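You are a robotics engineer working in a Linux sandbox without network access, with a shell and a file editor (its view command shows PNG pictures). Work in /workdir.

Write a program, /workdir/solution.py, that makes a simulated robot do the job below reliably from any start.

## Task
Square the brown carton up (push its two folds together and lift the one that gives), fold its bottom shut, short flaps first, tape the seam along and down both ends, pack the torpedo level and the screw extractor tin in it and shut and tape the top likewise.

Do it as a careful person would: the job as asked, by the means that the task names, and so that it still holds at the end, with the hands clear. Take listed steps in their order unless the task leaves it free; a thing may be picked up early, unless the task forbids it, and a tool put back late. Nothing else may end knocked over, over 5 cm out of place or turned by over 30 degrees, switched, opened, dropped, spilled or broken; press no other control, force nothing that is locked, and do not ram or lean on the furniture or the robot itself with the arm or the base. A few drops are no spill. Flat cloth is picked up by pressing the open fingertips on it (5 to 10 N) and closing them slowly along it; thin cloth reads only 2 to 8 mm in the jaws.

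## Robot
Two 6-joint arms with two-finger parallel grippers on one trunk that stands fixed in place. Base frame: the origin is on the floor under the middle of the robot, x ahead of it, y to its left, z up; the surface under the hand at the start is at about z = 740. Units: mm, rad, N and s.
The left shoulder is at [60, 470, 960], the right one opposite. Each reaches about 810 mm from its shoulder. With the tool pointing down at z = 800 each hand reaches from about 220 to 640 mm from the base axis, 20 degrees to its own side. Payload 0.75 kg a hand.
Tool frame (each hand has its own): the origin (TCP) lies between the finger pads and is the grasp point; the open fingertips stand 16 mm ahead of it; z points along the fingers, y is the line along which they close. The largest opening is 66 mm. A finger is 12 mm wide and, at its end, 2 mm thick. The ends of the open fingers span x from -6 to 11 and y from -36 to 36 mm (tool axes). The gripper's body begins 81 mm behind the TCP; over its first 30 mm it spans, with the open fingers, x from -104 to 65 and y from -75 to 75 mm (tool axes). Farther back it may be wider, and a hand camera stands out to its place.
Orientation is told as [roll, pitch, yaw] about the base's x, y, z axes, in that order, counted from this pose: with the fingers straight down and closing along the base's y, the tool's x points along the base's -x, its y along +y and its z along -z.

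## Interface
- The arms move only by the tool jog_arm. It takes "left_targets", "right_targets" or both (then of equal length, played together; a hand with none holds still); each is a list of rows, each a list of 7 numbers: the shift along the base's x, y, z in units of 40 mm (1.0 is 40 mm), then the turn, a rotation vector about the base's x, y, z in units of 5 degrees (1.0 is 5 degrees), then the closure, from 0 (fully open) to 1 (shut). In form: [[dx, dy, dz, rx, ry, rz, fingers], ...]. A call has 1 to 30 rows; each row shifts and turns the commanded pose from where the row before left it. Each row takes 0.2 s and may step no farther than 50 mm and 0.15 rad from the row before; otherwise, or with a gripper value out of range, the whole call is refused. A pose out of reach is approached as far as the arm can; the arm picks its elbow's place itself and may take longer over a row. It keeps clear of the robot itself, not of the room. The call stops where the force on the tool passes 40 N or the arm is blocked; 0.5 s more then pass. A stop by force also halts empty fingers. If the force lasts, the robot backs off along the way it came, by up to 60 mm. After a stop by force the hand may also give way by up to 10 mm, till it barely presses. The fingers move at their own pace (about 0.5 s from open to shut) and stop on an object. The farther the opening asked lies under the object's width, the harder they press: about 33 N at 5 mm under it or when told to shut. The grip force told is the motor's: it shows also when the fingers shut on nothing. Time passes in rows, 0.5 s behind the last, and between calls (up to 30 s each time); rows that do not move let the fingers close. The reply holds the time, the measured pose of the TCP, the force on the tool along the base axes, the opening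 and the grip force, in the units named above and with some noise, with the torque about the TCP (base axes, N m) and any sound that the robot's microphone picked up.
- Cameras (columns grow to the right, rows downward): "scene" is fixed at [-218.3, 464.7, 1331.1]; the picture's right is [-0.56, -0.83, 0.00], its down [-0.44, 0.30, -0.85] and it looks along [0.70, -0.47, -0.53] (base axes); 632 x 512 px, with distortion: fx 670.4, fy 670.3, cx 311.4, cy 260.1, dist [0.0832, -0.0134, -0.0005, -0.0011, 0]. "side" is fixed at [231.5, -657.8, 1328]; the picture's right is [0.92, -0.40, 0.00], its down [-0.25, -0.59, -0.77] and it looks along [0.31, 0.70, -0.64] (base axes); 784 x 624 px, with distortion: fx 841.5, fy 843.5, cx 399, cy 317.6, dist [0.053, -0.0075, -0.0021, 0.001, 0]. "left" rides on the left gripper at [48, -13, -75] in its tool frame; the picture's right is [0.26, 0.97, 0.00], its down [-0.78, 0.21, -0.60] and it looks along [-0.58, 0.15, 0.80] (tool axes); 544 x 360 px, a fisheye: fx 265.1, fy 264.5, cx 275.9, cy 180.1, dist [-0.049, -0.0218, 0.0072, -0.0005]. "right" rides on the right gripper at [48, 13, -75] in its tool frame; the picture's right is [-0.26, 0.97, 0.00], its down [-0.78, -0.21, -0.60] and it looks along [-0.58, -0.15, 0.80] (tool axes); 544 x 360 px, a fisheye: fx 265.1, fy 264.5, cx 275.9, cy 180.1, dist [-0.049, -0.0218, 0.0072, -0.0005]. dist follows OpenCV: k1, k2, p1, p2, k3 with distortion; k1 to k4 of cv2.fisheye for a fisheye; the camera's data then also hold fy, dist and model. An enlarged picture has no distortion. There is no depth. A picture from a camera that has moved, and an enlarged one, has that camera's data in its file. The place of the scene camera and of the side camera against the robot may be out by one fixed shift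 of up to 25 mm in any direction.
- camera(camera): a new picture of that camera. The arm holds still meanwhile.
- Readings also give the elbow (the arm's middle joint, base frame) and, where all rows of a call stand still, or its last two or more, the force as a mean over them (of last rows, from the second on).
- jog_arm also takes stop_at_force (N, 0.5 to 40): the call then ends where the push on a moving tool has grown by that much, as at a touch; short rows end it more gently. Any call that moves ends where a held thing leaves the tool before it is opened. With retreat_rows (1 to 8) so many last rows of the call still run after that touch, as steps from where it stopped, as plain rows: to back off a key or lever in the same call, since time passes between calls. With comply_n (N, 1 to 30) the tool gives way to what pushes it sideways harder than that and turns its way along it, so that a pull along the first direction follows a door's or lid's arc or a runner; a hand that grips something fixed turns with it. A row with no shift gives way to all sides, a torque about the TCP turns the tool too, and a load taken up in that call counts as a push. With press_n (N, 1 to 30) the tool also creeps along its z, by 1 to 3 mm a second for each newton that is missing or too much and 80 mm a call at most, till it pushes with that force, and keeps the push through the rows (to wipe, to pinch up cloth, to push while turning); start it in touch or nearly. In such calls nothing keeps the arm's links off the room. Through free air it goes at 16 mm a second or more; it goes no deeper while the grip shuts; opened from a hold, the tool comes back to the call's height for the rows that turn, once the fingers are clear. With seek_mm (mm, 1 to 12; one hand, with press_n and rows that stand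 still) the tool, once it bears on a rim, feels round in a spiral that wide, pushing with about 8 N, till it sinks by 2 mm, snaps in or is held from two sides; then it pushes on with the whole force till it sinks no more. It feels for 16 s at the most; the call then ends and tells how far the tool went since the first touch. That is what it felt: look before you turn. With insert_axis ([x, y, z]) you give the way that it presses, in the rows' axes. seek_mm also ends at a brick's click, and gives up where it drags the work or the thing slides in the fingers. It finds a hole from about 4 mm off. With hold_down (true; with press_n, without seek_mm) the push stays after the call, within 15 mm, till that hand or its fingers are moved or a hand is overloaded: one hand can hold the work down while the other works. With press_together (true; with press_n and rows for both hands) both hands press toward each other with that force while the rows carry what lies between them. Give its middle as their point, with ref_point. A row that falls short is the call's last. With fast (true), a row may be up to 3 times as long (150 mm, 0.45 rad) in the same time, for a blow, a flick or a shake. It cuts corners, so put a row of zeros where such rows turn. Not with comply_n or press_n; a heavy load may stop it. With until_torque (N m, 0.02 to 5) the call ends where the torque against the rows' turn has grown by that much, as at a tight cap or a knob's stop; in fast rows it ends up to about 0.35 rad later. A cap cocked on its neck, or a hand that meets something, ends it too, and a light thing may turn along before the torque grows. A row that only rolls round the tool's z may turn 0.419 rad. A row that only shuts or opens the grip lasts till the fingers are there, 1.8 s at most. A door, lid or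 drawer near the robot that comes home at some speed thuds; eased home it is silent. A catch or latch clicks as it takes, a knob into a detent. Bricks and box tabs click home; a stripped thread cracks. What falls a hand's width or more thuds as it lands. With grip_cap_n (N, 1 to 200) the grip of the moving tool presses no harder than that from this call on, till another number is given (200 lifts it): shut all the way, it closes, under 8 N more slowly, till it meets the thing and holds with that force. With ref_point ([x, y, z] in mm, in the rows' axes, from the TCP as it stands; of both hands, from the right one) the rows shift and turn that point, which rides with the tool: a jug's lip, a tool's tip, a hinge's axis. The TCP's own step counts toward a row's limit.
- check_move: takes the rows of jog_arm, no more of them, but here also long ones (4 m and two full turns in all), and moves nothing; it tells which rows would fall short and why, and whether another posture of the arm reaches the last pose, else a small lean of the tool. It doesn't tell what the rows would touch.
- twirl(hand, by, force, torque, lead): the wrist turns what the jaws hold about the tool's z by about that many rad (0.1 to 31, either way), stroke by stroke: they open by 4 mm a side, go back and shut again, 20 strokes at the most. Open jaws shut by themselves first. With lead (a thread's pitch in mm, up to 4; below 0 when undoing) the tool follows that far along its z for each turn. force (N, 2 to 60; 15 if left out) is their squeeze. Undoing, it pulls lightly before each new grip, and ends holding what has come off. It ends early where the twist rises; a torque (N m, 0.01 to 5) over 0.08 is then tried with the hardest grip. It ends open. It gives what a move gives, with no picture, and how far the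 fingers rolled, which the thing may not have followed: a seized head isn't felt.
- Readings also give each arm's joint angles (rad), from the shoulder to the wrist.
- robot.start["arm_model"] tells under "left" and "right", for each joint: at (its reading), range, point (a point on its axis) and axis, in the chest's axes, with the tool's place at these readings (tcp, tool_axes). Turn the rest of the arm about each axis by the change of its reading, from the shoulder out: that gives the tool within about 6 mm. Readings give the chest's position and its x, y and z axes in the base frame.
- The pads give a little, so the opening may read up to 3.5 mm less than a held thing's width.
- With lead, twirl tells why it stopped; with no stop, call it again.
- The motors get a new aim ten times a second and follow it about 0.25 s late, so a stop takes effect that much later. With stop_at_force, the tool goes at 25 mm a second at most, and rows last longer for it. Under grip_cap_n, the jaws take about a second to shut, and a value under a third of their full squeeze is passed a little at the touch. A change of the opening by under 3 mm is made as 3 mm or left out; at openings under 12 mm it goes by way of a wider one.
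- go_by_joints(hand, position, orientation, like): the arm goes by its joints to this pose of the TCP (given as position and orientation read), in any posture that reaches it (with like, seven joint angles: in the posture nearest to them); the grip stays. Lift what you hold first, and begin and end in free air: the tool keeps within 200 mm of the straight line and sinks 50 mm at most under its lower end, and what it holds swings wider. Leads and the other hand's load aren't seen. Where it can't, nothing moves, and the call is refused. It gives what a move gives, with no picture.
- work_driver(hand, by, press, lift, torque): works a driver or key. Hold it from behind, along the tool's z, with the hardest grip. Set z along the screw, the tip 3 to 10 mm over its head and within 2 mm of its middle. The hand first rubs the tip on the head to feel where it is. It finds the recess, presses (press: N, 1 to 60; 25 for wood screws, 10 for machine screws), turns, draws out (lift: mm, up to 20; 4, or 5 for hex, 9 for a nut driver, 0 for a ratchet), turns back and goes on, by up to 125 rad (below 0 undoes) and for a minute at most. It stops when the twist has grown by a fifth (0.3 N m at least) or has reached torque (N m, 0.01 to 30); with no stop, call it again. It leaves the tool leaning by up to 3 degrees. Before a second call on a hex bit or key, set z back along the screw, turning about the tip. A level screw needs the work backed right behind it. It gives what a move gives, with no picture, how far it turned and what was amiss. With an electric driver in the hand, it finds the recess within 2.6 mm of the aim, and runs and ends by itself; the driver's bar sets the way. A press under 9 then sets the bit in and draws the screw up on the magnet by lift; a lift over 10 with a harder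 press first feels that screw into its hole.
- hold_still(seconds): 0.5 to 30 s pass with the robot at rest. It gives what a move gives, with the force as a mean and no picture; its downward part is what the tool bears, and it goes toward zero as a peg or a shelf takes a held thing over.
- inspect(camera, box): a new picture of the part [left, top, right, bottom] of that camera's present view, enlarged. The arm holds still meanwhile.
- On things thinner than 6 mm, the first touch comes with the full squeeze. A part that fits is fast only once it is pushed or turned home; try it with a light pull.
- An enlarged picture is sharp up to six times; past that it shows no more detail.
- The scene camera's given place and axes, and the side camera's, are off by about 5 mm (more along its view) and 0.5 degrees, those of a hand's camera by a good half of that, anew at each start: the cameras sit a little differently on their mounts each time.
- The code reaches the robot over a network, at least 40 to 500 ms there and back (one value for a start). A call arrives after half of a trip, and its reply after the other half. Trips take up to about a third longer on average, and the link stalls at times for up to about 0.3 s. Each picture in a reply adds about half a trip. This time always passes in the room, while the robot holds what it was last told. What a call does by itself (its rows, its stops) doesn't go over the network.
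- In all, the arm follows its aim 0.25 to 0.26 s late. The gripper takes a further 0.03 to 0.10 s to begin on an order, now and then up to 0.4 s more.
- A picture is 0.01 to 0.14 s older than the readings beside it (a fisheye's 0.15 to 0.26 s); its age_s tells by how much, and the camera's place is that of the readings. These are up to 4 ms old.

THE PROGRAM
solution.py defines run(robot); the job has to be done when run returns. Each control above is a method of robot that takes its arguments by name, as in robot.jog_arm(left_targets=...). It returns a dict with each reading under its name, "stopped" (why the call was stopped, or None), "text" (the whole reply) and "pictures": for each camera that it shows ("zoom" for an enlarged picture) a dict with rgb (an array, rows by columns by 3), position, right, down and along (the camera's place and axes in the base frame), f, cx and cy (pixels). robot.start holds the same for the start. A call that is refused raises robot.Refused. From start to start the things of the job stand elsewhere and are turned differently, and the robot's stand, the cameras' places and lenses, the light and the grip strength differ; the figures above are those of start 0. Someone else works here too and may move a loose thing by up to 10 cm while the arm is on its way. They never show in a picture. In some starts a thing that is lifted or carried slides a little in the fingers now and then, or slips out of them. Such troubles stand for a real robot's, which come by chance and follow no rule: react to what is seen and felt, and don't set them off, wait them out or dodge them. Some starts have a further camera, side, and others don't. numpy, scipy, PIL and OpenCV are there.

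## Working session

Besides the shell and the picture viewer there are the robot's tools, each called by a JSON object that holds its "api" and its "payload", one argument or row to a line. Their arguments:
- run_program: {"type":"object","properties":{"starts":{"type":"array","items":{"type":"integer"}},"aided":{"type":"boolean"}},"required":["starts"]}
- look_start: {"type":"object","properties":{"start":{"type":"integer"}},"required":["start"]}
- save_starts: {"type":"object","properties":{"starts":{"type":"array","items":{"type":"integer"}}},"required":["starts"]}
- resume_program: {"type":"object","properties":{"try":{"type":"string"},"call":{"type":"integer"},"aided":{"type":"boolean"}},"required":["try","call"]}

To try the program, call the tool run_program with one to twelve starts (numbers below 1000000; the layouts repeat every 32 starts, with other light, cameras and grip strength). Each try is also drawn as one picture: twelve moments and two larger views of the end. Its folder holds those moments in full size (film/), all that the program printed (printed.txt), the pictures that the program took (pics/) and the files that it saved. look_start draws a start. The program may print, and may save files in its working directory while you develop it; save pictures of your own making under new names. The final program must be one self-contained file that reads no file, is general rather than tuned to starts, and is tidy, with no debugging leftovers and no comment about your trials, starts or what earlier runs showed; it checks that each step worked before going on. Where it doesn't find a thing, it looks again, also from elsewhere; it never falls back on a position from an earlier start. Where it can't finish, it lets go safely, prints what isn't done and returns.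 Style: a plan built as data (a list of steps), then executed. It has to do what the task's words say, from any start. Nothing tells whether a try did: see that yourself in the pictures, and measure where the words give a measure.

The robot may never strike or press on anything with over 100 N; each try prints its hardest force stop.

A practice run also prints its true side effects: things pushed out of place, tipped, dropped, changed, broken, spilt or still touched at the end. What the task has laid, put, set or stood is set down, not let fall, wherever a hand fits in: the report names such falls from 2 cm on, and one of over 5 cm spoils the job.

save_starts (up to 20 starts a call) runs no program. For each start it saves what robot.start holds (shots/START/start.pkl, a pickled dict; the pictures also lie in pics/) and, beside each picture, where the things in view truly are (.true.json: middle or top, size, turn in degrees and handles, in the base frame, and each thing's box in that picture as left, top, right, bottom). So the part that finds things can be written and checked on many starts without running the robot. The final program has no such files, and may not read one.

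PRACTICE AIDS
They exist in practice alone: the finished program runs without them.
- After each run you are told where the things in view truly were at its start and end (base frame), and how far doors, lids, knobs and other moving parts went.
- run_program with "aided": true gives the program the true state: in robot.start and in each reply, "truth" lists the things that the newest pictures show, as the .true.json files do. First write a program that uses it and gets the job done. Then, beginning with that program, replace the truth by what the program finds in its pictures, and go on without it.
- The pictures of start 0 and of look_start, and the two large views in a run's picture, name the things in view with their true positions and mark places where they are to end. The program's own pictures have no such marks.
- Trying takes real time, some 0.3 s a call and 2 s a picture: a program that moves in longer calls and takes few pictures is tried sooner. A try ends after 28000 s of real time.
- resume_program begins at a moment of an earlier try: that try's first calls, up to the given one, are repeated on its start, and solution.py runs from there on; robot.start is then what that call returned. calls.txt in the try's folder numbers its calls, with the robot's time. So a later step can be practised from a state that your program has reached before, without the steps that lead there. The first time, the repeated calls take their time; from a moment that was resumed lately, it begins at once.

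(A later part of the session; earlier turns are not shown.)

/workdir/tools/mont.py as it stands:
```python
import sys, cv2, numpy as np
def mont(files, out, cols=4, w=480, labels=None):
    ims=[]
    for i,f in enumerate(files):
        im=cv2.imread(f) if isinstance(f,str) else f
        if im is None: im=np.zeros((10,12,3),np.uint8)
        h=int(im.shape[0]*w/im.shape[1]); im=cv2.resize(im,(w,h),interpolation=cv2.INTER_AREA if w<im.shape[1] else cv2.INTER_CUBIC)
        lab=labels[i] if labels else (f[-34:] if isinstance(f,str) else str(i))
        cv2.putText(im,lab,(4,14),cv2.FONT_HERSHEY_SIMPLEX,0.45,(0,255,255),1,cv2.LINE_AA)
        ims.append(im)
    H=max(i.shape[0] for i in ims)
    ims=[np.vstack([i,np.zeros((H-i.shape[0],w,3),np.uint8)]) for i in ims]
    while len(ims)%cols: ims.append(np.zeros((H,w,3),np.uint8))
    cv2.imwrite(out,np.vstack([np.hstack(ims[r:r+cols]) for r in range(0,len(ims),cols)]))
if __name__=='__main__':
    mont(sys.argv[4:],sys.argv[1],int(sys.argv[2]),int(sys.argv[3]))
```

```bash
cd /workdir; cat runs/090_start18/state.txt | head -30; python3 tools/mont.py /tmp/m.png 3 560 runs/090_start18/film/02_38s.png runs/090_start18/film/04_67s.png runs/090_start18/film/05_83s.png runs/090_start18/film/06_95s.png runs/090_start18/film/07_113s.png runs/090_start18/film/11_192s.png
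```

```text
0 gASVOwYAAAAAAAB9lCiMBWhlYXJklIwLY29sbGVjdGlvbnOUjAdDb3VudGVylJOUfZSFlFKUjAZlcnJvcnOUfZQojARsZWZ0lIwWbnVtcHkuX2NvcmUubXVsdGlhcnJheZSMDF9yZWNvbnN0cnVjdJSTlIwFbnVtcHmUjAduZGFycmF5lJOUSwCFlEMBYpSHlFKUKEsBSwyFlGgOjAVkdHlwZZSTlIwCZjiUiYiHlFKUKEsDjAE8lE5OTkr/////Sv////9LAHSUYolDYAAAAAAAAAAAAAAAAAAAAAAAAAAAAAAAAAAAAAAAAAAAAAAAAAAAAAAAAAAAAAAAAAAAAAAAAAAAAAAAAAAAAAAAAAAAAAAAAAAAAAAAAAAAAAAAAAAAAAAAAAAAAAAAAJR0lGKMBXJpZ2h0lGgNaBBLAIWUaBKHlFKUKEsBSwyFlGgaiUNgAAAAAAAAAAAAAAAAAAAAAAAAAAAAAAAAAAAAAAAAAAAAAAAAAAAAAAAAAAAAAAAAAAAAAAAAAAAAAAAAAAAAAAAAAAAAAAAAAAAAAAAAAAAAAAAAAAAAAAAAAAAAAAAAlHSUYnWMA2FpbZR9lChoCmgNaBBLAIWUaBKHlFKUKEsBSwRLBIaUaBqJQ4AHTwBtyP/vv4aWgmDj9GA/mbmMhZ6WfL/NzMzMzMRxQCMiN80yYmA/347Up5L/7z9jaPApH4KEP52ZmZmZGU1Akr2y2PirfD8p1R8HqnqEP7RXDcRj/++/ZmZmZmZWkEAAAAAAAAAAAAAAAAAAAAAAAAAAAAAAAAAAAAAAAADwP5R0lGJoH2gNaBBLAIWUaBKHlFKUKEsBSwRLBIaUaBqJQ4Dy8TjkvP/vv6clrCrrxvC+EzAsOUBigL8AAAAAANB3QCj1kfJ5OV68Ri9Czvv/7z9hLbEbTWJgv///////73HAxyDsXkJigD/W36a/KmJgvwPtg7K4/++/Z2ZmZmbWj0AAAAAAAAAAAAAAAAAAAAAAAAAAAAAAAAAAAAAAAADwP5R0lGJ1jARsZWFklH2UKGgKaA1oEEsAhZRoEoeUUpQoSwFLBoWUaBqJQzAAAAAAAAAAAAAAAAAAAAAAAAAAAAAAAAAAAAAAAAAAAAAAAAAAAAAAAAAAAAAAAACUdJRiaB9oDWgQSwCFlGgSh5RSlChLAUsGhZRoGolDMAAAAAAAAAAAAAAAAAAAAAAAAAAAAAAAAAAAAAAAAAAAAAAAAAAAAAAAAAAAAAAAAJR0lGJ1jARwdXNolH2UKGgKaA1oEEsAhZRoEoeUUpQoSwFLA4WUaBqJQxgAAAAAAAAAAAAAAAAAAAAAAAAAAAAAAACUdJRiaB9oDWgQSwCFlGgSh5RSlChLAUsDhZRoGolDGAAAAAAAAAAAAAAAAAAAAAAAAAAAAAAAAJR0lGJ1jAVwb2ludJR9lChoCmgNaBBLAIWUaBKHlFKUKEsBSwOFlGgaiUMYAAAAAAAAAAAAAAAAAAAAAAAAAAAAAAAAlHSUYmgfaA1oEEsAhZRoEoeUUpQoSwFLA4WUaBqJQxgAAAAAAAAAAAAAAAAAAAAAAAAAAAAAAACUdJRidYwEZ3JpcJR9lChoCkcAAAAAAAAAAGgfRwAAAAAAAAAAdYwGY2FydG9ulE6MBmhlaWdodJRHAAAAAAAAAACMBHNrZXeUR0BWAAAAAAAAjAVmbGFwc5QoSwBLAEsASwB0lIwEc3VyZZSIjAdjcmVhc2VklI+UjAlndW5fcGxhY2WUTowIY2xhbXBpbmeURwAAAAAAAAAAjAd0YXBpbmdzlGgEfZSFlFKUjANtZW2UaA1oEEsAhZRoEoeUUpQoSwFLBEsEhpRoGolDgAAAAAAAAPA/AAAAAAAAAAAAAAAAAAAAAAAAAAAAAAAAAAAAAAAAAAAAAAAAAADwPwAAAAAAAAAAAAAAAAAAAAAAAAAAAAAAAAAAAAAAAAAAAAAAAAAA8D8AAAAAAAAAAAAAAAAAAAAAAAAAAAAAAAAAAAAAAAAAAAAAAAAAAPA/lHSUYowFaW5kZXiUSwCMBGNhbXOUXZQojAVzY2VuZZSMBXJpZ2h0lIwEbGVmdJSMBHNpZGWUZYwGdGhpbmdzlH2UjARsb2FklH2UKGgKTmgfTnV1Lg==
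22 gASV/wgAAAAAAAB9lCiMBWhlYXJklIwLY29sbGVjdGlvbnOUjAdDb3VudGVylJOUfZSMAJRLCHOFlFKUjAZlcnJvcnOUfZQojARsZWZ0lIwWbnVtcHkuX2NvcmUubXVsdGlhcnJheZSMDF9yZWNvbnN0cnVjdJSTlIwFbnVtcHmUjAduZGFycmF5lJOUSwCFlEMBYpSHlFKUKEsBSwyFlGgPjAVkdHlwZZSTlIwCZjiUiYiHlFKUKEsDjAE8lE5OTkr/////Sv////9LAHSUYolDYIVHNIAfbew/JT/+C3bC0z+pRzluISvHv97kBb6p+APA6o1s/Z5O0z8oxkp3xAL4v7xqkMDj2uu/fVzu3WRl2796KS51gLHzPx8KnbBo/Ym/habRojN7xb/idUQeYk2tv5R0lGKMBXJpZ2h0lGgOaBFLAIWUaBOHlFKUKEsBSwyFlGgbiUNg1SNV2dPCAEBe+fHZzPPUP+lFm6LH0eW/OZdvBkJ5HMDiwWq2C5cEQCJ59VHfKeI/nH5WXGDmwT8AuIqP4HvwP9HiRmgFYxnA1mVLx9zhu7/8JccjW7zMP/gQtXaqHrE/lHSUYnWMA2FpbZR9lChoC2gOaBFLAIWUaBOHlFKUKEsBSwRLBIaUaBuJQ4BjZLtbKObvv+3aHh/XGrQ/nBFT5x19h7+bTuyLtFF6QH6izyMV7bM/S3u85vXb7z8owM0r8LSqPziSJDK3V3BAaJwfEGjGjz9LlAtYXCqqP1vOZ+xO9O+/tHVsdkUdj0AAAAAAAAAAAAAAAAAAAAAAAAAAAAAAAAAAAAAAAADwP5R0lGJoIGgOaBFLAIWUaBOHlFKUKEsBSwRLBIaUaBuJQ4A/rSRCBtbvv7TdUcSxsq6/1GhpK/vWtL8gY2fftjx8QIkv5lDdHKq/52G5m2bF7z98CMIK5KK7v6rb0yOlfoDATbxNNQJZtj/0NBcijG66vxCP1pzGtO+/5OY97BaBjkAAAAAAAAAAAAAAAAAAAAAAAAAAAAAAAAAAAAAAAADwP5R0lGJ1jARsZWFklH2UKGgLaA5oEUsAhZRoE4eUUpQoSwFLBoWUaBuJQzD6fmq8dJNoP3npJjEIrIy/j1N0JJf/gL8AAAAAAAAAAAAAAAAAAAAAAAAAAAAAAACUdJRiaCBoDmgRSwCFlGgTh5RSlChLAUsGhZRoG4lDMPp+arx0k2g/eekmMQisjL+PU3Qkl/+AvwAAAAAAAAAAAAAAAAAAAAAAAAAAAAAAAJR0lGJ1jARwdXNolH2UKGgLaA5oEUsAhZRoE4eUUpQoSwFLA4WUaBuJQxgAAAAAAAAAAAAAAAAAAAAAAAAAAAAAAACUdJRiaCBoDmgRSwCFlGgTh5RSlChLAUsDhZRoG4lDGAAAAAAAAAAAAAAAAAAAAAAAAAAAAAAAAJR0lGJ1jAVwb2ludJR9lChoC2gOaBFLAIWUaBOHlFKUKEsBSwOFlGgbiUMYAAAAAAAAAAAAAAAAAAAAAAAAAAAAAAAAlHSUYmggaA5oEUsAhZRoE4eUUpQoSwFLA4WUaBuJQxgAAAAAAAAAAAAAAAAAAAAAAAAAAAAAAACUdJRidYwEZ3JpcJR9lChoC0cAAAAAAAAAAGggRwAAAAAAAAAAdYwGY2FydG9ulGgOaBFLAIWUaBOHlFKUKEsBSwRLBIaUaBuJQ4C8sjhL+/nvP6HX47ZPn6O/AAAAAAAAAABZmab8c4t6QKHX47ZPn6M/vLI4S/v57z8AAAAAAAAAAHOz3+r1bGvAAAAAAAAAAAAAAAAAAAAAAAAAAAAAAPA/AAAAAAAgh0AAAAAAAAAAAAAAAAAAAAAAAAAAAAAAAAAAAAAAAADwP5R0lGKMBmhlaWdodJRHAAAAAAAAAACMBHNrZXeUR0BWAAAAAAAAjAVmbGFwc5QoSwBLAEsASwB0lIwEc3VyZZSIjAdjcmVhc2VklI+UjAlndW5fcGxhY2WUTowIY2xhbXBpbmeURwAAAAAAAAAAjAd0YXBpbmdzlGgEfZSFlFKUjANtZW2UaA5oEUsAhZRoE4eUUpQoSwFLBEsEhpRoG4lDgAZ1G3Lw/+8/Qr9DYRKNbz8AAAAAAAAAAIAry2UBOwrAWL9DYRKNb78HdRty8P/vPwAAAAAAAAAAAMFaNjMk5L8AAAAAAAAAAAAAAAAAAAAAAAAAAAAA8D8AAAAAAAAAAAAAAAAAAAAAAAAAAAAAAAAAAAAAAAAAAAAAAAAAAPA/lHSUYowFaW5kZXiUSwGMBGNhbXOUXZQojAVzY2VuZZSMBXJpZ2h0lIwEbGVmdJSMBHNpZGWUZYwGdGhpbmdzlH2UKIwNdG9ycGVkbyBsZXZlbJRoDmgRSwCFlGgTh5RSlChLAUsESwSGlGgbiUOAk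3zRIr3/7z+hCLGBnFqAPwAAAAAAAAAAkwM6vy7RfUCfCLGBnFqAv5N80SK9/+8/AAAAAAAAAACjRvpYw4leQAAAAAAAAAAAAAAAAAAAAAAAAAAAAADwPwAAAAAAIIdAAAAAAAAAAAAAAAAAAAAAAAAAAAAAAAAAAAAAAAAA8D+UdJRiSwCGlIwTc2NyZXcgZXh0cmFjdG9yIHRpbpRoDmgRSwCFlGgTh5RSlChLAUsESwSGlGgbiUOAgCSP72LZ2z/yjXdlws/sPwAAAAAAAAAAYZxYn+f9e0DyjXdlws/sv38kj+9i2ds/AAAAAAAAAADqVTd994gzwAAAAAAAAAAAAAAAAAAAAAAAAAAAAADwPwAAAAAAIIdAAAAAAAAAAAAAAAAAAAAAAAAAAAAAAAAAAAAAAAAA8D+UdJRiSwCGlIwIdGFwZSBndW6UaA5oEUsAhZRoE4eUUpQoSwFLBEsEhpRoG4lDgM6abRZY5+8/r9v5x9DYs78AAAAAAAAAAPA2I/LjYIRAr9v5x9DYsz/Omm0WWOfvPwAAAAAAAAAAyFFT7uSDhMAAAAAAAAAAAAAAAAAAAAAAAAAAAAAA8D8AAAAAACCHQAAAAAAAAAAAAAAAAAAAAAAAAAAAAAAAAAAAAAAAAPA/lHSUYksAhpR1jARsb2FklH2UKGgLTmggTnV1Lg==
36 gASVngkAAAAAAAB9lCiMBWhlYXJklIwLY29sbGVjdGlvbnOUjAdDb3VudGVylJOUfZSMAJRLE3OFlFKUjAZlcnJvcnOUfZQojARsZWZ0lIwWbnVtcHkuX2NvcmUubXVsdGlhcnJheZSMDF9yZWNvbnN0cnVjdJSTlIwFbnVtcHmUjAduZGFycmF5lJOUSwCFlEMBYpSHlFKUKEsBSwyFlGgPjAVkdHlwZZSTlIwCZjiUiYiHlFKUKEsDjAE8lE5OTkr/////Sv////9LAHSUYolDYIVHNIAfbew/JT/+C3bC0z+pRzluISvHv97kBb6p+APA6o1s/Z5O0z8oxkp3xAL4v7xqkMDj2uu/fVzu3WRl2796KS51gLHzPx8KnbBo/Ym/habRojN7xb/idUQeYk2tv5R0lGKMBXJpZ2h0lGgOaBFLAIWUaBOHlFKUKEsBSwyFlGgbiUNg1SNV2dPCAEBe+fHZzPPUP+lFm6LH0eW/OZdvBkJ5HMDiwWq2C5cEQCJ59VHfKeI/nH5WXGDmwT8AuIqP4HvwP9HiRmgFYxnA1mVLx9zhu7/8JccjW7zMP/gQtXaqHrE/lHSUYnWMA2FpbZR9lChoC2gOaBFLAIWUaBOHlFKUKEsBSwRLBIaUaBuJQ4BjZLtbKObvv+3aHh/XGrQ/nBFT5x19h7+bTuyLtFF6QH6izyMV7bM/S3u85vXb7z8owM0r8LSqPziSJDK3V3BAaJwfEGjGjz9LlAtYXCqqP1vOZ+xO9O+/tHVsdkUdj0AAAAAAAAAAAAAAAAAAAAAAAAAAAAAAAAAAAAAAAADwP5R0lGJoIGgOaBFLAIWUaBOHlFKUKEsBSwRLBIaUaBuJQ4CQ/RrT0Ebvv6ktIKs0D8u/8jLB34YYaT+jsPFbckt9QDlVUHCBD8u/4Edfu8xG7z/JR/Wc0AVpvz9g167OoILAqo+74xU9Y7/rgQLPOMNtv6S0O2Ds/++/JVIwDOLCjEAAAAAAAAAAAAAAAAAAAAAAAAAAAAAAAAAAAAAAAADwP5R0lGJ1jARsZWFklH2UKGgLaA5oEUsAhZRoE4eUUpQoSwFLBoWUaBuJQzD6fmq8dJNoP3npJjEIrIy/j1N0JJf/gL8AAAAAAAAAAAAAAAAAAAAAAAAAAAAAAACUdJRiaCBoDmgRSwCFlGgTh5RSlChLAUsGhZRoG4lDMPp+arx0k2i/eekmMQisjL+PU3Qkl/+AvwAAAAAAAAAAAAAAAAAAAAAAAAAAAAAAAJR0lGJ1jARwdXNolH2UKGgLaA5oEUsAhZRoE4eUUpQoSwFLA4WUaBuJQxgAAAAAAAAAAAAAAAAAAAAAAAAAAAAAAACUdJRiaCBoDmgRSwCFlGgTh5RSlChLAUsDhZRoG4lDGAAAAAAAAAAAAAAAAAAAAAAAAAAAAAAAAJR0lGJ1jAVwb2ludJR9lChoC2gOaBFLAIWUaBOHlFKUKEsBSwOFlGgbiUMYAAAAAAAAAAAAAAAAAAAAAAAAAAAAAAAAlHSUYmggaA5oEUsAhZRoE4eUUpQoSwFLA4WUaBuJQxgAAAAAAAAAAAAAAAAAAAAAAAAAAAAAAACUdJRidYwEZ3JpcJR9lChoC0cAAAAAAAAAAGggRwAAAAAAAAAAdYwGY2FydG9ulGgOaBFLAIWUaBOHlFKUKEsBSwRLBIaUaBuJQ4C8sjhL+/nvP6HX4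7ZPn6O/AAAAAAAAAABZmab8c4t6QKHX47ZPn6M/vLI4S/v57z8AAAAAAAAAAHOz3+r1bGvAAAAAAAAAAAAAAAAAAAAAAAAAAAAAAPA/AAAAAAAgh0AAAAAAAAAAAAAAAAAAAAAAAAAAAAAAAAAAAAAAAADwP5R0lGKMBmhlaWdodJRHAAAAAAAAAACMBHNrZXeUR0BWAAAAAAAAjAVmbGFwc5QoSwBLAEsASwB0lIwEc3VyZZSIjAdjcmVhc2VklI+UjAlndW5fcGxhY2WUaA5oEUsAhZRoE4eUUpQoSwFLBEsEhpRoG4lDgC1LXafy5e8/rD+pmnhmtL8AAAAAAAAAAOWp5pBGU4RArD+pmnhmtD8tS12n8uXvPwAAAAAAAAAAIFbSA7mHhMAAAAAAAAAAAAAAAAAAAAAAAAAAAAAA8D8AAAAAACCHQAAAAAAAAAAAAAAAAAAAAAAAAAAAAAAAAAAAAAAAAPA/lHSUYowIY2xhbXBpbmeURwAAAAAAAAAAjAd0YXBpbmdzlGgEfZSFlFKUjANtZW2UaA5oEUsAhZRoE4eUUpQoSwFLBEsEhpRoG4lDgAZ1G3Lw/+8/Qr9DYRKNbz8AAAAAAAAAAIAry2UBOwrAWL9DYRKNb78HdRty8P/vPwAAAAAAAAAAAMFaNjMk5L8AAAAAAAAAAAAAAAAAAAAAAAAAAAAA8D8AAAAAAAAAAAAAAAAAAAAAAAAAAAAAAAAAAAAAAAAAAAAAAAAAAPA/lHSUYowFaW5kZXiUSwKMBGNhbXOUXZQojAVzY2VuZZSMBXJpZ2h0lIwEbGVmdJSMBHNpZGWUZYwGdGhpbmdzlH2UKIwNdG9ycGVkbyBsZXZlbJRoDmgRSwCFlGgTh5RSlChLAUsESwSGlGgbiUOAk3zRIr3/7z+hCLGBnFqAPwAAAAAAAAAAkwM6vy7RfUCfCLGBnFqAv5N80SK9/+8/AAAAAAAAAACjRvpYw4leQAAAAAAAAAAAAAAAAAAAAAAAAAAAAADwPwAAAAAAIIdAAAAAAAAAAAAAAAAAAAAAAAAAAAAAAAAAAAAAAAAA8D+UdJRiSwCGlIwTc2NyZXcgZXh0cmFjdG9yIHRpbpRoDmgRSwCFlGgTh5RSlChLAUsESwSGlGgbiUOAgCSP72LZ2z/yjXdlws/sPwAAAAAAAAAAYZxYn+f9e0DyjXdlws/sv38kj+9i2ds/AAAAAAAAAADqVTd994gzwAAAAAAAAAAAAAAAAAAAAAAAAAAAAADwPwAAAAAAIIdAAAAAAAAAAAAAAAAAAAAAAAAAAAAAAAAAAAAAAAAA8D+UdJRiSwCGlIwIdGFwZSBndW6UaA5oEUsAhZRoE4eUUpQoSwFLBEsEhpRoG4lDgM7xRehxR+8/UfWvi0kEy78AAAAAAAAAACF4TJL1woRAUvWvi0kEyz/O8UXocUfvPwAAAAAAAAAA4zGMmnBMgsAAAAAAAAAAAAAAAAAAAAAAAAAAAAAA8D8AAAAAACCHQAAAAAAAAAAAAAAAAAAAAAAAAAAAAAAAAAAAAAAAAPA/lHSUYksAhpR1jARsb2FklH2UKGgLTmggTnV1Lg==
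64 gASVngkAAAAAAAB9lCiMBWhlYXJklIwLY29sbGVjdGlvbnOUjAdDb3VudGVylJOUfZSMAJRLKXOFlFKUjAZlcnJvcnOUfZQojARsZWZ0lIwWbnVtcHkuX2NvcmUubXVsdGlhcnJheZSMDF9yZWNvbnN0cnVjdJSTlIwFbnVtcHmUjAduZGFycmF5lJOUSwCFlEMBYpSHlFKUKEsBSwyFlGgPjAVkdHlwZZSTlIwCZjiUiYiHlFKUKEsDjAE8lE5OTkr/////Sv////9LAHSUYolDYIVHNIAfbew/JT/+C3bC0z+pRzluISvHv97kBb6p+APA6o1s/Z5O0z8oxkp3xAL4v7xqkMDj2uu/fVzu3WRl2796KS51gLHzPx8KnbBo/Ym/habRojN7xb/idUQeYk2tv5R0lGKMBXJpZ2h0lGgOaBFLAIWUaBOHlFKUKEsBSwyFlGgbiUNg1SNV2dPCAEBe+fHZzPPUP+lFm6LH0eW/OZdvBkJ5HMDiwWq2C5cEQCJ59VHfKeI/nH5WXGDmwT8AuIqP4HvwP9HiRmgFYxnA1mVLx9zhu7/8JccjW7zMP/gQtXaqHrE/lHSUYnWMA2FpbZR9lChoC2gOaBFLAIWUaBOHlFKUKEsBSwRLBIaUaBuJQ4BB5ITb9P/vv+MXsyUxcmo/ks9T1AijPT/tkn1PA9+AQNPlUOoucmo/eohlEvX/7z/V2RBNR8/kvtQrvzw22HRAZBG1SoijPb+jvCsgeb/hvmC+E8n//++/Q5csCTj1i0AAAAAAAAAAAAAAAAAAAAAAAAAAAAAAAAAAAAAAAADwP5R0lGJoIGgOaBFLAIWUaBOHlFKUKEsBSwRLBIaUaBuJQ4CQ/RrT0Ebvv6ktIKs0D8u/8jLB34YYaT+jsPFbckt9QDlVUHCBD8u/4Edfu8xG7z/JR/Wc0AVpvz9g167OoILAqo+74xU9Y7/rgQLPOMNtv6S0O2Ds/++/JVIwDOLCjEAAAAAAAAAAAAAAAAAAAAAAAAAAAAAAAAAAAAAAAADwP5R0lGJ1jARsZWFklH2UKGgLaA5oEUsAhZRoE4eUUpQoSwFLBoWUaBuJQzD6fmq8dJNoP3npJjEIrIy/j1N0JJf/gL8AAAAAAAAAAAAAAAAAAAAAAAAAAAAAAACUdJRiaCBoDmgRSwCFlGgTh5RSlChLAUsGhZRoG4lDMPp+arx0k2i/eekmMQisjL+PU3Qkl/+AvwAAAAAAAAAAAAAAAAAAAAAAAAAAAAAAAJR0lGJ1jARwdXNolH2UKGgLaA5oEUsAhZRoE4eUUpQoSwFLA4WUaBuJQxgAAAAAAAAAAAAAAAAAAAAAAAAAAAAAAACUdJRiaCBoDmgRSwCFlGgTh5RSlChLAUsDhZRoG4lDGAAAAAAAAAAAAAAAAAAAAAAAAAAAAAAAAJR0lGJ1jAVwb2ludJR9lChoC2gOaBFLAIWUaBOHlFKUKEsBSwOFlGgbiUMYAAAAAAAAAAAAAAAAAAAAAAAAAAAAAAAAlHSUYmggaA5oEUsAhZRoE4eUUpQoSwFLA4WUaBuJQxgAAAAAAAAAAAAAAAAAAAAAAAAAAAAAAACUdJRidYwEZ3JpcJR9lChoC0cAAAAAAAAAAGggRwAAAAAAAAAAdYwGY2FydG9ulGgOaBFLAIWUaBOHlFKUKEsBSwRLBIaUaBuJQ4C8sjhL+/nvP6HX47ZPn6O/AAAAAAAAAABZmab8c4t6QKHX47ZPn6M/vLI4S/v57z8AAAAAAAAAAHOz3+r1bGvAAAAAAAAAAAAAAAAAAAAAAAAAAAAAAPA/AAAAAAAgh0AAAAAAAAAAAAAAAAAAAAAAAAAAAAAAAAAAAAAAAADwP5R0lGKMBmhlaWdodJRHAAAAAAAAAACMBHNrZXeUR0BWAAAAAAAAjAVmbGFwc5QoSwBLAEsASwB0lIwEc3VyZZSIjAdjcmVhc2VklI+UjAlndW5fcGxhY2WUaA5oEUsAhZRoE4eUUpQoSwFLBEsEhpRoG4lDgC1LXafy5e8/rD+pmnhmtL8AAAAAAAAAAOWp5pBGU4RArD+pmnhmtD8tS12n8uXvPwAAAAAAAAAAIFbSA7mHhMAAAAAAAAAAAAAAAAAAAAAAAAAAAAAA8D8AAAAAACCHQAAAAAAAAAAAAAAAAAAAAAAAAAAAAAAAAAAAAAAAAPA/lHSUYowIY2xhbXBpbmeURwAAAAAAAAAAjAd0YXBpbmdzlGgEfZSFlFKUjANtZW2UaA5oEUsAhZRoE4eUUpQoSwFLBEsEhpRoG4lDgAZ1G3Lw/+8/Qr9DYRKNbz8AAAAAAAAAAIAry2UBOwrAWL9DYRKNb78HdRty8P/vPwAAAAAAAAAAAMFaNjMk5L8AAAAAAAAAAAAAAAAAAAAAA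AAAAAAA8D8AAAAAAAAAAAAAAAAAAAAAAAAAAAAAAAAAAAAAAAAAAAAAAAAAAPA/lHSUYowFaW5kZXiUSwOMBGNhbXOUXZQojAVzY2VuZZSMBXJpZ2h0lIwEbGVmdJSMBHNpZGWUZYwGdGhpbmdzlH2UKIwNdG9ycGVkbyBsZXZlbJRoDmgRSwCFlGgTh5RSlChLAUsESwSGlGgbiUOAk3zRIr3/7z+hCLGBnFqAPwAAAAAAAAAAkwM6vy7RfUCfCLGBnFqAv5N80SK9/+8/AAAAAAAAAACjRvpYw4leQAAAAAAAAAAAAAAAAAAAAAAAAAAAAADwPwAAAAAAIIdAAAAAAAAAAAAAAAAAAAAAAAAAAAAAAAAAAAAAAAAA8D+UdJRiSwCGlIwTc2NyZXcgZXh0cmFjdG9yIHRpbpRoDmgRSwCFlGgTh5RSlChLAUsESwSGlGgbiUOAMh9+qo3/7z8YDuCSl2KFvwAAAAAAAAAA4Z/dtPXwgEAYDuCSl2KFPzIffqqN/+8/AAAAAAAAAAAlTIvdaD11QAAAAAAAAAAAAAAAAAAAAAAAAAAAAADwPwAAAAAAIIdAAAAAAAAAAAAAAAAAAAAAAAAAAAAAAAAAAAAAAAAA8D+UdJRiSwCGlIwIdGFwZSBndW6UaA5oEUsAhZRoE4eUUpQoSwFLBEsEhpRoG4lDgM7xRehxR+8/UfWvi0kEy78AAAAAAAAAACF4TJL1woRAUvWvi0kEyz/O8UXocUfvPwAAAAAAAAAA4zGMmnBMgsAAAAAAAAAAAAAAAAAAAAAAAAAAAAAA8D8AAAAAACCHQAAAAAAAAAAAAAAAAAAAAAAAAAAAAAAAAAAAAAAAAPA/lHSUYksAhpR1jARsb2FklH2UKGgLTmggTnV1Lg==
82 gASVngkAAAAAAAB9lCiMBWhlYXJklIwLY29sbGVjdGlvbnOUjAdDb3VudGVylJOUfZSMAJRLNnOFlFKUjAZlcnJvcnOUfZQojARsZWZ0lIwWbnVtcHkuX2NvcmUubXVsdGlhcnJheZSMDF9yZWNvbnN0cnVjdJSTlIwFbnVtcHmUjAduZGFycmF5lJOUSwCFlEMBYpSHlFKUKEsBSwyFlGgPjAVkdHlwZZSTlIwCZjiUiYiHlFKUKEsDjAE8lE5OTkr/////Sv////9LAHSUYolDYIVHNIAfbew/JT/+C3bC0z+pRzluISvHv97kBb6p+APA6o1s/Z5O0z8oxkp3xAL4v7xqkMDj2uu/fVzu3WRl2796KS51gLHzPx8KnbBo/Ym/habRojN7xb/idUQeYk2tv5R0lGKMBXJpZ2h0lGgOaBFLAIWUaBOHlFKUKEsBSwyFlGgbiUNg1SNV2dPCAEBe+fHZzPPUP+lFm6LH0eW/OZdvBkJ5HMDiwWq2C5cEQCJ59VHfKeI/nH5WXGDmwT8AuIqP4HvwP9HiRmgFYxnA1mVLx9zhu7/8JccjW7zMP/gQtXaqHrE/lHSUYnWMA2FpbZR9lChoC2gOaBFLAIWUaBOHlFKUKEsBSwRLBIaUaBuJQ4D9CmC9qv/vv/O7jlIg9Xw/+xCFggntdr9vYXXJKHx3QAN8/fdWvXw/36x2XW7/7z/4kt66NWSDP1fWJzP9vXRA2RBUE9Iydz8rKa8Ba0+DPyXIpSOB/++/KrzfGWZNkEAAAAAAAAAAAAAAAAAAAAAAAAAAAAAAAAAAAAAAAADwP5R0lGJoIGgOaBFLAIWUaBOHlFKUKEsBSwRLBIaUaBuJQ4CK0qTjyv/vv7PNb7fkwHm/1aGjNX1Qaz+w06sh08B3QPULgnSLCHq/b3YVwgv+7z9TWGCalWWVv3yN4VR2cnTAzOgawkw7ar++s2NDAGuVv0WyYXcq/u+//N+7PHRUkEAAAAAAAAAAAAAAAAAAAAAAAAAAAAAAAAAAAAAAAADwP5R0lGJ1jARsZWFklH2UKGgLaA5oEUsAhZRoE4eUUpQoSwFLBoWUaBuJQzD6fmq8dJNoP3npJjEIrIy/j1N0JJf/gD8AAAAAAAAAAAAAAAAAAAAAAAAAAAAAAACUdJRiaCBoDmgRSwCFlGgTh5RSlChLAUsGhZRoG4lDMPp+arx0k2g/eekmMQisjL+PU3Qkl/+APwAAAAAAAAAAAAAAAAAAAAAAAAAAAAAAAJR0lGJ1jARwdXNolH2UKGgLaA5oEUsAhZRoE4eUUpQoSwFLA4WUaBuJQxgAAAAAAAAAAAAAAAAAAAAAAAAAAAAAAACUdJRiaCBoDmgRSwCFlGgTh5RSlChLAUsDhZRoG4lDGAAAAAAAAAAAAAAAAAAAAAAAAAAAAAAAAJR0lGJ1jAVwb2ludJR9lChoC2gOaBFLAIWUaBOHlFKUKEsBSwOFlGgbiUMYAAAAAAAAA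AAAAAAAAAAAAAAAAAAAAAAAlHSUYmggaA5oEUsAhZRoE4eUUpQoSwFLA4WUaBuJQxgAAAAAAAAAAAAAAAAAAAAAAAAAAAAAAACUdJRidYwEZ3JpcJR9lChoC0cAAAAAAAAAAGggRwAAAAAAAAAAdYwGY2FydG9ulGgOaBFLAIWUaBOHlFKUKEsBSwRLBIaUaBuJQ4C8sjhL+/nvP6HX47ZPn6O/AAAAAAAAAABZmab8c4t6QKHX47ZPn6M/vLI4S/v57z8AAAAAAAAAAHOz3+r1bGvAAAAAAAAAAAAAAAAAAAAAAAAAAAAAAPA/AAAAAAAgh0AAAAAAAAAAAAAAAAAAAAAAAAAAAAAAAAAAAAAAAADwP5R0lGKMBmhlaWdodJRHAAAAAAAAAACMBHNrZXeUR0BWAAAAAAAAjAVmbGFwc5QoSwBLAEsASwB0lIwEc3VyZZSJjAdjcmVhc2VklI+UjAlndW5fcGxhY2WUaA5oEUsAhZRoE4eUUpQoSwFLBEsEhpRoG4lDgC1LXafy5e8/rD+pmnhmtL8AAAAAAAAAAOWp5pBGU4RArD+pmnhmtD8tS12n8uXvPwAAAAAAAAAAIFbSA7mHhMAAAAAAAAAAAAAAAAAAAAAAAAAAAAAA8D8AAAAAACCHQAAAAAAAAAAAAAAAAAAAAAAAAAAAAAAAAAAAAAAAAPA/lHSUYowIY2xhbXBpbmeURwAAAAAAAAAAjAd0YXBpbmdzlGgEfZSFlFKUjANtZW2UaA5oEUsAhZRoE4eUUpQoSwFLBEsEhpRoG4lDgAZ1G3Lw/+8/Qr9DYRKNbz8AAAAAAAAAAIAry2UBOwrAWL9DYRKNb78HdRty8P/vPwAAAAAAAAAAAMFaNjMk5L8AAAAAAAAAAAAAAAAAAAAAAAAAAAAA8D8AAAAAAAAAAAAAAAAAAAAAAAAAAAAAAAAAAAAAAAAAAAAAAAAAAPA/lHSUYowFaW5kZXiUSwOMBGNhbXOUXZQojAVzY2VuZZSMBXJpZ2h0lIwEbGVmdJSMBHNpZGWUZYwGdGhpbmdzlH2UKIwNdG9ycGVkbyBsZXZlbJRoDmgRSwCFlGgTh5RSlChLAUsESwSGlGgbiUOA4p/DhtmL7z9tE6LFYnrFPwAAAAAAAAAADFKxEe9XgUBtE6LFYnrFv+Kfw4bZi+8/AAAAAAAAAACnTQjLUCZzQAAAAAAAAAAAAAAAAAAAAAAAAAAAAADwPwAAAAAAIIdAAAAAAAAAAAAAAAAAAAAAAAAAAAAAAAAAAAAAAAAA8D+UdJRiSwCGlIwTc2NyZXcgZXh0cmFjdG9yIHRpbpRoDmgRSwCFlGgTh5RSlChLAUsESwSGlGgbiUOAMh9+qo3/7z8YDuCSl2KFvwAAAAAAAAAA4Z/dtPXwgEAYDuCSl2KFPzIffqqN/+8/AAAAAAAAAAAlTIvdaD11QAAAAAAAAAAAAAAAAAAAAAAAAAAAAADwPwAAAAAAIIdAAAAAAAAAAAAAAAAAAAAAAAAAAAAAAAAAAAAAAAAA8D+UdJRiSwCGlIwIdGFwZSBndW6UaA5oEUsAhZRoE4eUUpQoSwFLBEsEhpRoG4lDgM7xRehxR+8/UfWvi0kEy78AAAAAAAAAACF4TJL1woRAUvWvi0kEyz/O8UXocUfvPwAAAAAAAAAA4zGMmnBMgsAAAAAAAAAAAAAAAAAAAAAAAAAAAAAA8D8AAAAAACCHQAAAAAAAAAAAAAAAAAAAAAAAAAAAAAAAAAAAAAAAAPA/lHSUYksAhpR1jARsb2FklH2UKGgLTmggTnV1Lg==
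94 gASVngkAAAAAAAB9lCiMBWhlYXJklIwLY29sbGVjdGlvbnOUjAdDb3VudGVylJOUfZSMAJRLP3OFlFKUjAZlcnJvcnOUfZQojARsZWZ0lIwWbnVtcHkuX2NvcmUubXVsdGlhcnJheZSMDF9yZWNvbnN0cnVjdJSTlIwFbnVtcHmUjAduZGFycmF5lJOUSwCFlEMBYpSHlFKUKEsBSwyFlGgPjAVkdHlwZZSTlIwCZjiUiYiHlFKUKEsDjAE8lE5OTkr/////Sv////9LAHSUYolDYIVHNIAfbew/JT/+C3bC0z+pRzluISvHv97kBb6p+APA6o1s/Z5O0z8oxkp3xAL4v7xqkMDj2uu/fVzu3WRl2796KS51gLHzPx8KnbBo/Ym/habRojN7xb/idUQeYk2tv5R0lGKMBXJpZ2h0lGgOaBFLAIWUaBOHlFKUKEsBSwyFlGgbiUNg1SNV2dPCAEBe+fHZzPPUP+lFm6LH0eW/OZdvBkJ5HMDiwWq2C5cEQCJ59VHfKeI/nH5WXGDmwT8AuIqP4HvwP9HiRmgFYxnA1mVLx9zhu7/8JccjW7zMP/gQtXaqHrE/lHSUYnWMA2FpbZR9lChoC2gOaBFLAIWUaBOHlFKUKEsBSwRLBIaUaBuJQ4DS0n0tsP/vvyn7kebQtXs/vGccujCRdr/XLyMPJa13QDP2j+qyins/a4HHa5b/7z839QAvxIF+P1symx2WlnRA5WeG6rvFdj/JhRxzn1p+P0/IWQCm/++/s1adiM1UkEAAAAAAAAAAAAAAAAAAAAAAAAAAAAAAAAAAAAAAAADwP5R0lGJoIGgOaBFLAIWUaBOHlFKUKEsBSwRLBIaUaBuJQ4BUFRbt3v7vv/Zo42Qr90U/zq4kg9v8kL+xjpZ7XKN3QENiArwVaks/KZiRA5b/7z+oUv/CqoSEv6hgAvGlxnTAtWv1jeD6kD8fSeQ9OIuEv20AeyF2/u+/RrLrNmg7kEAAAAAAAAAAAAAAAAAAAAAAAAAAAAAAAAAAAAAAAADwP5R0lGJ1jARsZWFklH2UKGgLaA5oEUsAhZRoE4eUUpQoSwFLBoWUaBuJQzD6fmq8dJNoP3npJjEIrIy/j1N0JJf/gD8AAAAAAAAAAAAAAAAAAAAAAAAAAAAAAACUdJRiaCBoDmgRSwCFlGgTh5RSlChLAUsGhZRoG4lDMPp+arx0k2i/ee2K4vHgi7+PSXQkl/+APwAAAAAAAAAAAAAAAAAAAAAAAAAAAAAAAJR0lGJ1jARwdXNolH2UKGgLaA5oEUsAhZRoE4eUUpQoSwFLA4WUaBuJQxgAAAAAAAAAAAAAAAAAAAAAAAAAAAAAAACUdJRiaCBoDmgRSwCFlGgTh5RSlChLAUsDhZRoG4lDGAAAAAAAAAAAAAAAAAAAAAAAAAAAAAAAAJR0lGJ1jAVwb2ludJR9lChoC2gOaBFLAIWUaBOHlFKUKEsBSwOFlGgbiUMYAAAAAAAAAAAAAAAAAAAAAAAAAAAAAAAAlHSUYmggaA5oEUsAhZRoE4eUUpQoSwFLA4WUaBuJQxgAAAAAAAAAAAAAAAAAAAAAAAAAAAAAAACUdJRidYwEZ3JpcJR9lChoC0cAAAAAAAAAAGggRwAAAAAAAAAAdYwGY2FydG9ulGgOaBFLAIWUaBOHlFKUKEsBSwRLBIaUaBuJQ4C8sjhL+/nvP6HX47ZPn6O/AAAAAAAAAABZmab8c4t6QKHX47ZPn6M/vLI4S/v57z8AAAAAAAAAAHOz3+r1bGvAAAAAAAAAAAAAAAAAAAAAAAAAAAAAAPA/AAAAAAAgh0AAAAAAAAAAAAAAAAAAAAAAAAAAAAAAAAAAAAAAAADwP5R0lGKMBmhlaWdodJRHAAAAAAAAAACMBHNrZXeUR0BWAAAAAAAAjAVmbGFwc5QoSwBLAEsASwB0lIwEc3VyZZSJjAdjcmVhc2VklI+UjAlndW5fcGxhY2WUaA5oEUsAhZRoE4eUUpQoSwFLBEsEhpRoG4lDgC1LXafy5e8/rD+pmnhmtL8AAAAAAAAAAOWp5pBGU4RArD+pmnhmtD8tS12n8uXvPwAAAAAAAAAAIFbSA7mHhMAAAAAAAAAAAAAAAAAAAAAAAAAAAAAA8D8AAAAAACCHQAAAAAAAAAAAAAAAAAAAAAAAAAAAAAAAAAAAAAAAAPA/lHSUYowIY2xhbXBpbmeURwAAAAAAAAAAjAd0YXBpbmdzlGgEfZSFlFKUjANtZW2UaA5oEUsAhZRoE4eUUpQoSwFLBEsEhpRoG4lDgAZ1G3Lw/+8/Qr9DYRKNbz8AAAAAAAAAAIAry2UBOwrAWL9DYRKNb78HdRty8P/vPwAAAAAAAAAAAMFaNjMk5L8AAAAAAAAAAAAAAAAAAAAAA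AAAAAAA8D8AAAAAAAAAAAAAAAAAAAAAAAAAAAAAAAAAAAAAAAAAAAAAAAAAAPA/lHSUYowFaW5kZXiUSwOMBGNhbXOUXZQojAVzY2VuZZSMBXJpZ2h0lIwEbGVmdJSMBHNpZGWUZYwGdGhpbmdzlH2UKIwNdG9ycGVkbyBsZXZlbJRoDmgRSwCFlGgTh5RSlChLAUsESwSGlGgbiUOAAO72N0yX7z/X+qeCOmbEPwAAAAAAAAAAoMoN+0ZUgUDX+qeCOmbEvwDu9jdMl+8/AAAAAAAAAAC5kOCwPRpzQAAAAAAAAAAAAAAAAAAAAAAAAAAAAADwPwAAAAAAIIdAAAAAAAAAAAAAAAAAAAAAAAAAAAAAAAAAAAAAAAAA8D+UdJRiSwCGlIwTc2NyZXcgZXh0cmFjdG9yIHRpbpRoDmgRSwCFlGgTh5RSlChLAUsESwSGlGgbiUOAMh9+qo3/7z8YDuCSl2KFvwAAAAAAAAAA4Z/dtPXwgEAYDuCSl2KFPzIffqqN/+8/AAAAAAAAAAAlTIvdaD11QAAAAAAAAAAAAAAAAAAAAAAAAAAAAADwPwAAAAAAIIdAAAAAAAAAAAAAAAAAAAAAAAAAAAAAAAAAAAAAAAAA8D+UdJRiSwCGlIwIdGFwZSBndW6UaA5oEUsAhZRoE4eUUpQoSwFLBEsEhpRoG4lDgM7xRehxR+8/UfWvi0kEy78AAAAAAAAAACF4TJL1woRAUvWvi0kEyz/O8UXocUfvPwAAAAAAAAAA4zGMmnBMgsAAAAAAAAAAAAAAAAAAAAAAAAAAAAAA8D8AAAAAACCHQAAAAAAAAAAAAAAAAAAAAAAAAAAAAAAAAAAAAAAAAPA/lHSUYksAhpR1jARsb2FklH2UKGgLTmggTnV1Lg==
106 gASVngkAAAAAAAB9lCiMBWhlYXJklIwLY29sbGVjdGlvbnOUjAdDb3VudGVylJOUfZSMAJRLSHOFlFKUjAZlcnJvcnOUfZQojARsZWZ0lIwWbnVtcHkuX2NvcmUubXVsdGlhcnJheZSMDF9yZWNvbnN0cnVjdJSTlIwFbnVtcHmUjAduZGFycmF5lJOUSwCFlEMBYpSHlFKUKEsBSwyFlGgPjAVkdHlwZZSTlIwCZjiUiYiHlFKUKEsDjAE8lE5OTkr/////Sv////9LAHSUYolDYIVHNIAfbew/JT/+C3bC0z+pRzluISvHv97kBb6p+APA6o1s/Z5O0z8oxkp3xAL4v7xqkMDj2uu/fVzu3WRl2796KS51gLHzPx8KnbBo/Ym/habRojN7xb/idUQeYk2tv5R0lGKMBXJpZ2h0lGgOaBFLAIWUaBOHlFKUKEsBSwyFlGgbiUNg1SNV2dPCAEBe+fHZzPPUP+lFm6LH0eW/OZdvBkJ5HMDiwWq2C5cEQCJ59VHfKeI/nH5WXGDmwT8AuIqP4HvwP9HiRmgFYxnA1mVLx9zhu7/8JccjW7zMP/gQtXaqHrE/lHSUYnWMA2FpbZR9lChoC2gOaBFLAIWUaBOHlFKUKEsBSwRLBIaUaBuJQ4D6P3qWs//vv2OeiztHdW8/jYWn5Uo6f7+pdyTZgK13QP00epbLvm4/izgkEmn/7z+hEK0tRVaHPySvoF6luHRA40YS0Zlnfz9z1FMIDUeHP9chiuM6/++/hPn9mchPkEAAAAAAAAAAAAAAAAAAAAAAAAAAAAAAAAAAAAAAAADwP5R0lGJoIGgOaBFLAIWUaBOHlFKUKEsBSwRLBIaUaBuJQ4CzcrBpM//vv+s543Nk2HW/l/zaUE5wir8PNARLDah3QCgCgn3veHW/lC6GsK7/7z+z1GymC/t8vxpYOm1ZqXTAGiwY3NODij+E1TzkW7N8v1MEgr4c/++/NiQeZRY5kEAAAAAAAAAAAAAAAAAAAAAAAAAAAAAAAAAAAAAAAADwP5R0lGJ1jARsZWFklH2UKGgLaA5oEUsAhZRoE4eUUpQoSwFLBoWUaBuJQzD6fmq8dJNoP3npJjEIrIy/j1N0JJf/gD8AAAAAAAAAAAAAAAAAAAAAAAAAAAAAAACUdJRiaCBoDmgRSwCFlGgTh5RSlChLAUsGhZRoG4lDMPp+arx0k2g/eekmMQisjL+PU3Qkl/+APwAAAAAAAAAAAAAAAAAAAAAAAAAAAAAAAJR0lGJ1jARwdXNolH2UKGgLaA5oEUsAhZRoE4eUUpQoSwFLA4WUaBuJQxgAAAAAAAAAAAAAAAAAAAAAAAAAAAAAAACUdJRiaCBoDmgRSwCFlGgTh5RSlChLAUsDhZRoG4lDGAAAAAAAAAAAAAAAAAAAAAAAAAAAAAAAAJR0lGJ1jAVwb2ludJR9lChoC2gOaBFLAIWUaBOHlFKUKEsBSwOFlGgbiUMYAAAAAAAA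AAAAAAAAAAAAAAAAAAAAAAAAlHSUYmggaA5oEUsAhZRoE4eUUpQoSwFLA4WUaBuJQxgAAAAAAAAAAAAAAAAAAAAAAAAAAAAAAACUdJRidYwEZ3JpcJR9lChoC0cAAAAAAAAAAGggRwAAAAAAAAAAdYwGY2FydG9ulGgOaBFLAIWUaBOHlFKUKEsBSwRLBIaUaBuJQ4C8sjhL+/nvP6HX47ZPn6O/AAAAAAAAAABZmab8c4t6QKHX47ZPn6M/vLI4S/v57z8AAAAAAAAAAHOz3+r1bGvAAAAAAAAAAAAAAAAAAAAAAAAAAAAAAPA/AAAAAAAgh0AAAAAAAAAAAAAAAAAAAAAAAAAAAAAAAAAAAAAAAADwP5R0lGKMBmhlaWdodJRHAAAAAAAAAACMBHNrZXeUR0BWAAAAAAAAjAVmbGFwc5QoSwBLAEsASwB0lIwEc3VyZZSJjAdjcmVhc2VklI+UjAlndW5fcGxhY2WUaA5oEUsAhZRoE4eUUpQoSwFLBEsEhpRoG4lDgC1LXafy5e8/rD+pmnhmtL8AAAAAAAAAAOWp5pBGU4RArD+pmnhmtD8tS12n8uXvPwAAAAAAAAAAIFbSA7mHhMAAAAAAAAAAAAAAAAAAAAAAAAAAAAAA8D8AAAAAACCHQAAAAAAAAAAAAAAAAAAAAAAAAAAAAAAAAAAAAAAAAPA/lHSUYowIY2xhbXBpbmeURwAAAAAAAAAAjAd0YXBpbmdzlGgEfZSFlFKUjANtZW2UaA5oEUsAhZRoE4eUUpQoSwFLBEsEhpRoG4lDgAZ1G3Lw/+8/Qr9DYRKNbz8AAAAAAAAAAIAry2UBOwrAWL9DYRKNb78HdRty8P/vPwAAAAAAAAAAAMFaNjMk5L8AAAAAAAAAAAAAAAAAAAAAAAAAAAAA8D8AAAAAAAAAAAAAAAAAAAAAAAAAAAAAAAAAAAAAAAAAAAAAAAAAAPA/lHSUYowFaW5kZXiUSwOMBGNhbXOUXZQojAVzY2VuZZSMBXJpZ2h0lIwEbGVmdJSMBHNpZGWUZYwGdGhpbmdzlH2UKIwNdG9ycGVkbyBsZXZlbJRoDmgRSwCFlGgTh5RSlChLAUsESwSGlGgbiUOAKUU6OsK27z/1Gdn08hPBPwAAAAAAAAAAlI/no1tVgUD1Gdn08hPBvylFOjrCtu8/AAAAAAAAAABSwfjBS/lyQAAAAAAAAAAAAAAAAAAAAAAAAAAAAADwPwAAAAAAIIdAAAAAAAAAAAAAAAAAAAAAAAAAAAAAAAAAAAAAAAAA8D+UdJRiSwCGlIwTc2NyZXcgZXh0cmFjdG9yIHRpbpRoDmgRSwCFlGgTh5RSlChLAUsESwSGlGgbiUOAMh9+qo3/7z8YDuCSl2KFvwAAAAAAAAAA4Z/dtPXwgEAYDuCSl2KFPzIffqqN/+8/AAAAAAAAAAAlTIvdaD11QAAAAAAAAAAAAAAAAAAAAAAAAAAAAADwPwAAAAAAIIdAAAAAAAAAAAAAAAAAAAAAAAAAAAAAAAAAAAAAAAAA8D+UdJRiSwCGlIwIdGFwZSBndW6UaA5oEUsAhZRoE4eUUpQoSwFLBEsEhpRoG4lDgM7xRehxR+8/UfWvi0kEy78AAAAAAAAAACF4TJL1woRAUvWvi0kEyz/O8UXocUfvPwAAAAAAAAAA4zGMmnBMgsAAAAAAAAAAAAAAAAAAAAAAAAAAAAAA8D8AAAAAACCHQAAAAAAAAAAAAAAAAAAAAAAAAAAAAAAAAAAAAAAAAPA/lHSUYksAhpR1jARsb2FklH2UKGgLTmggTnV1Lg==
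```

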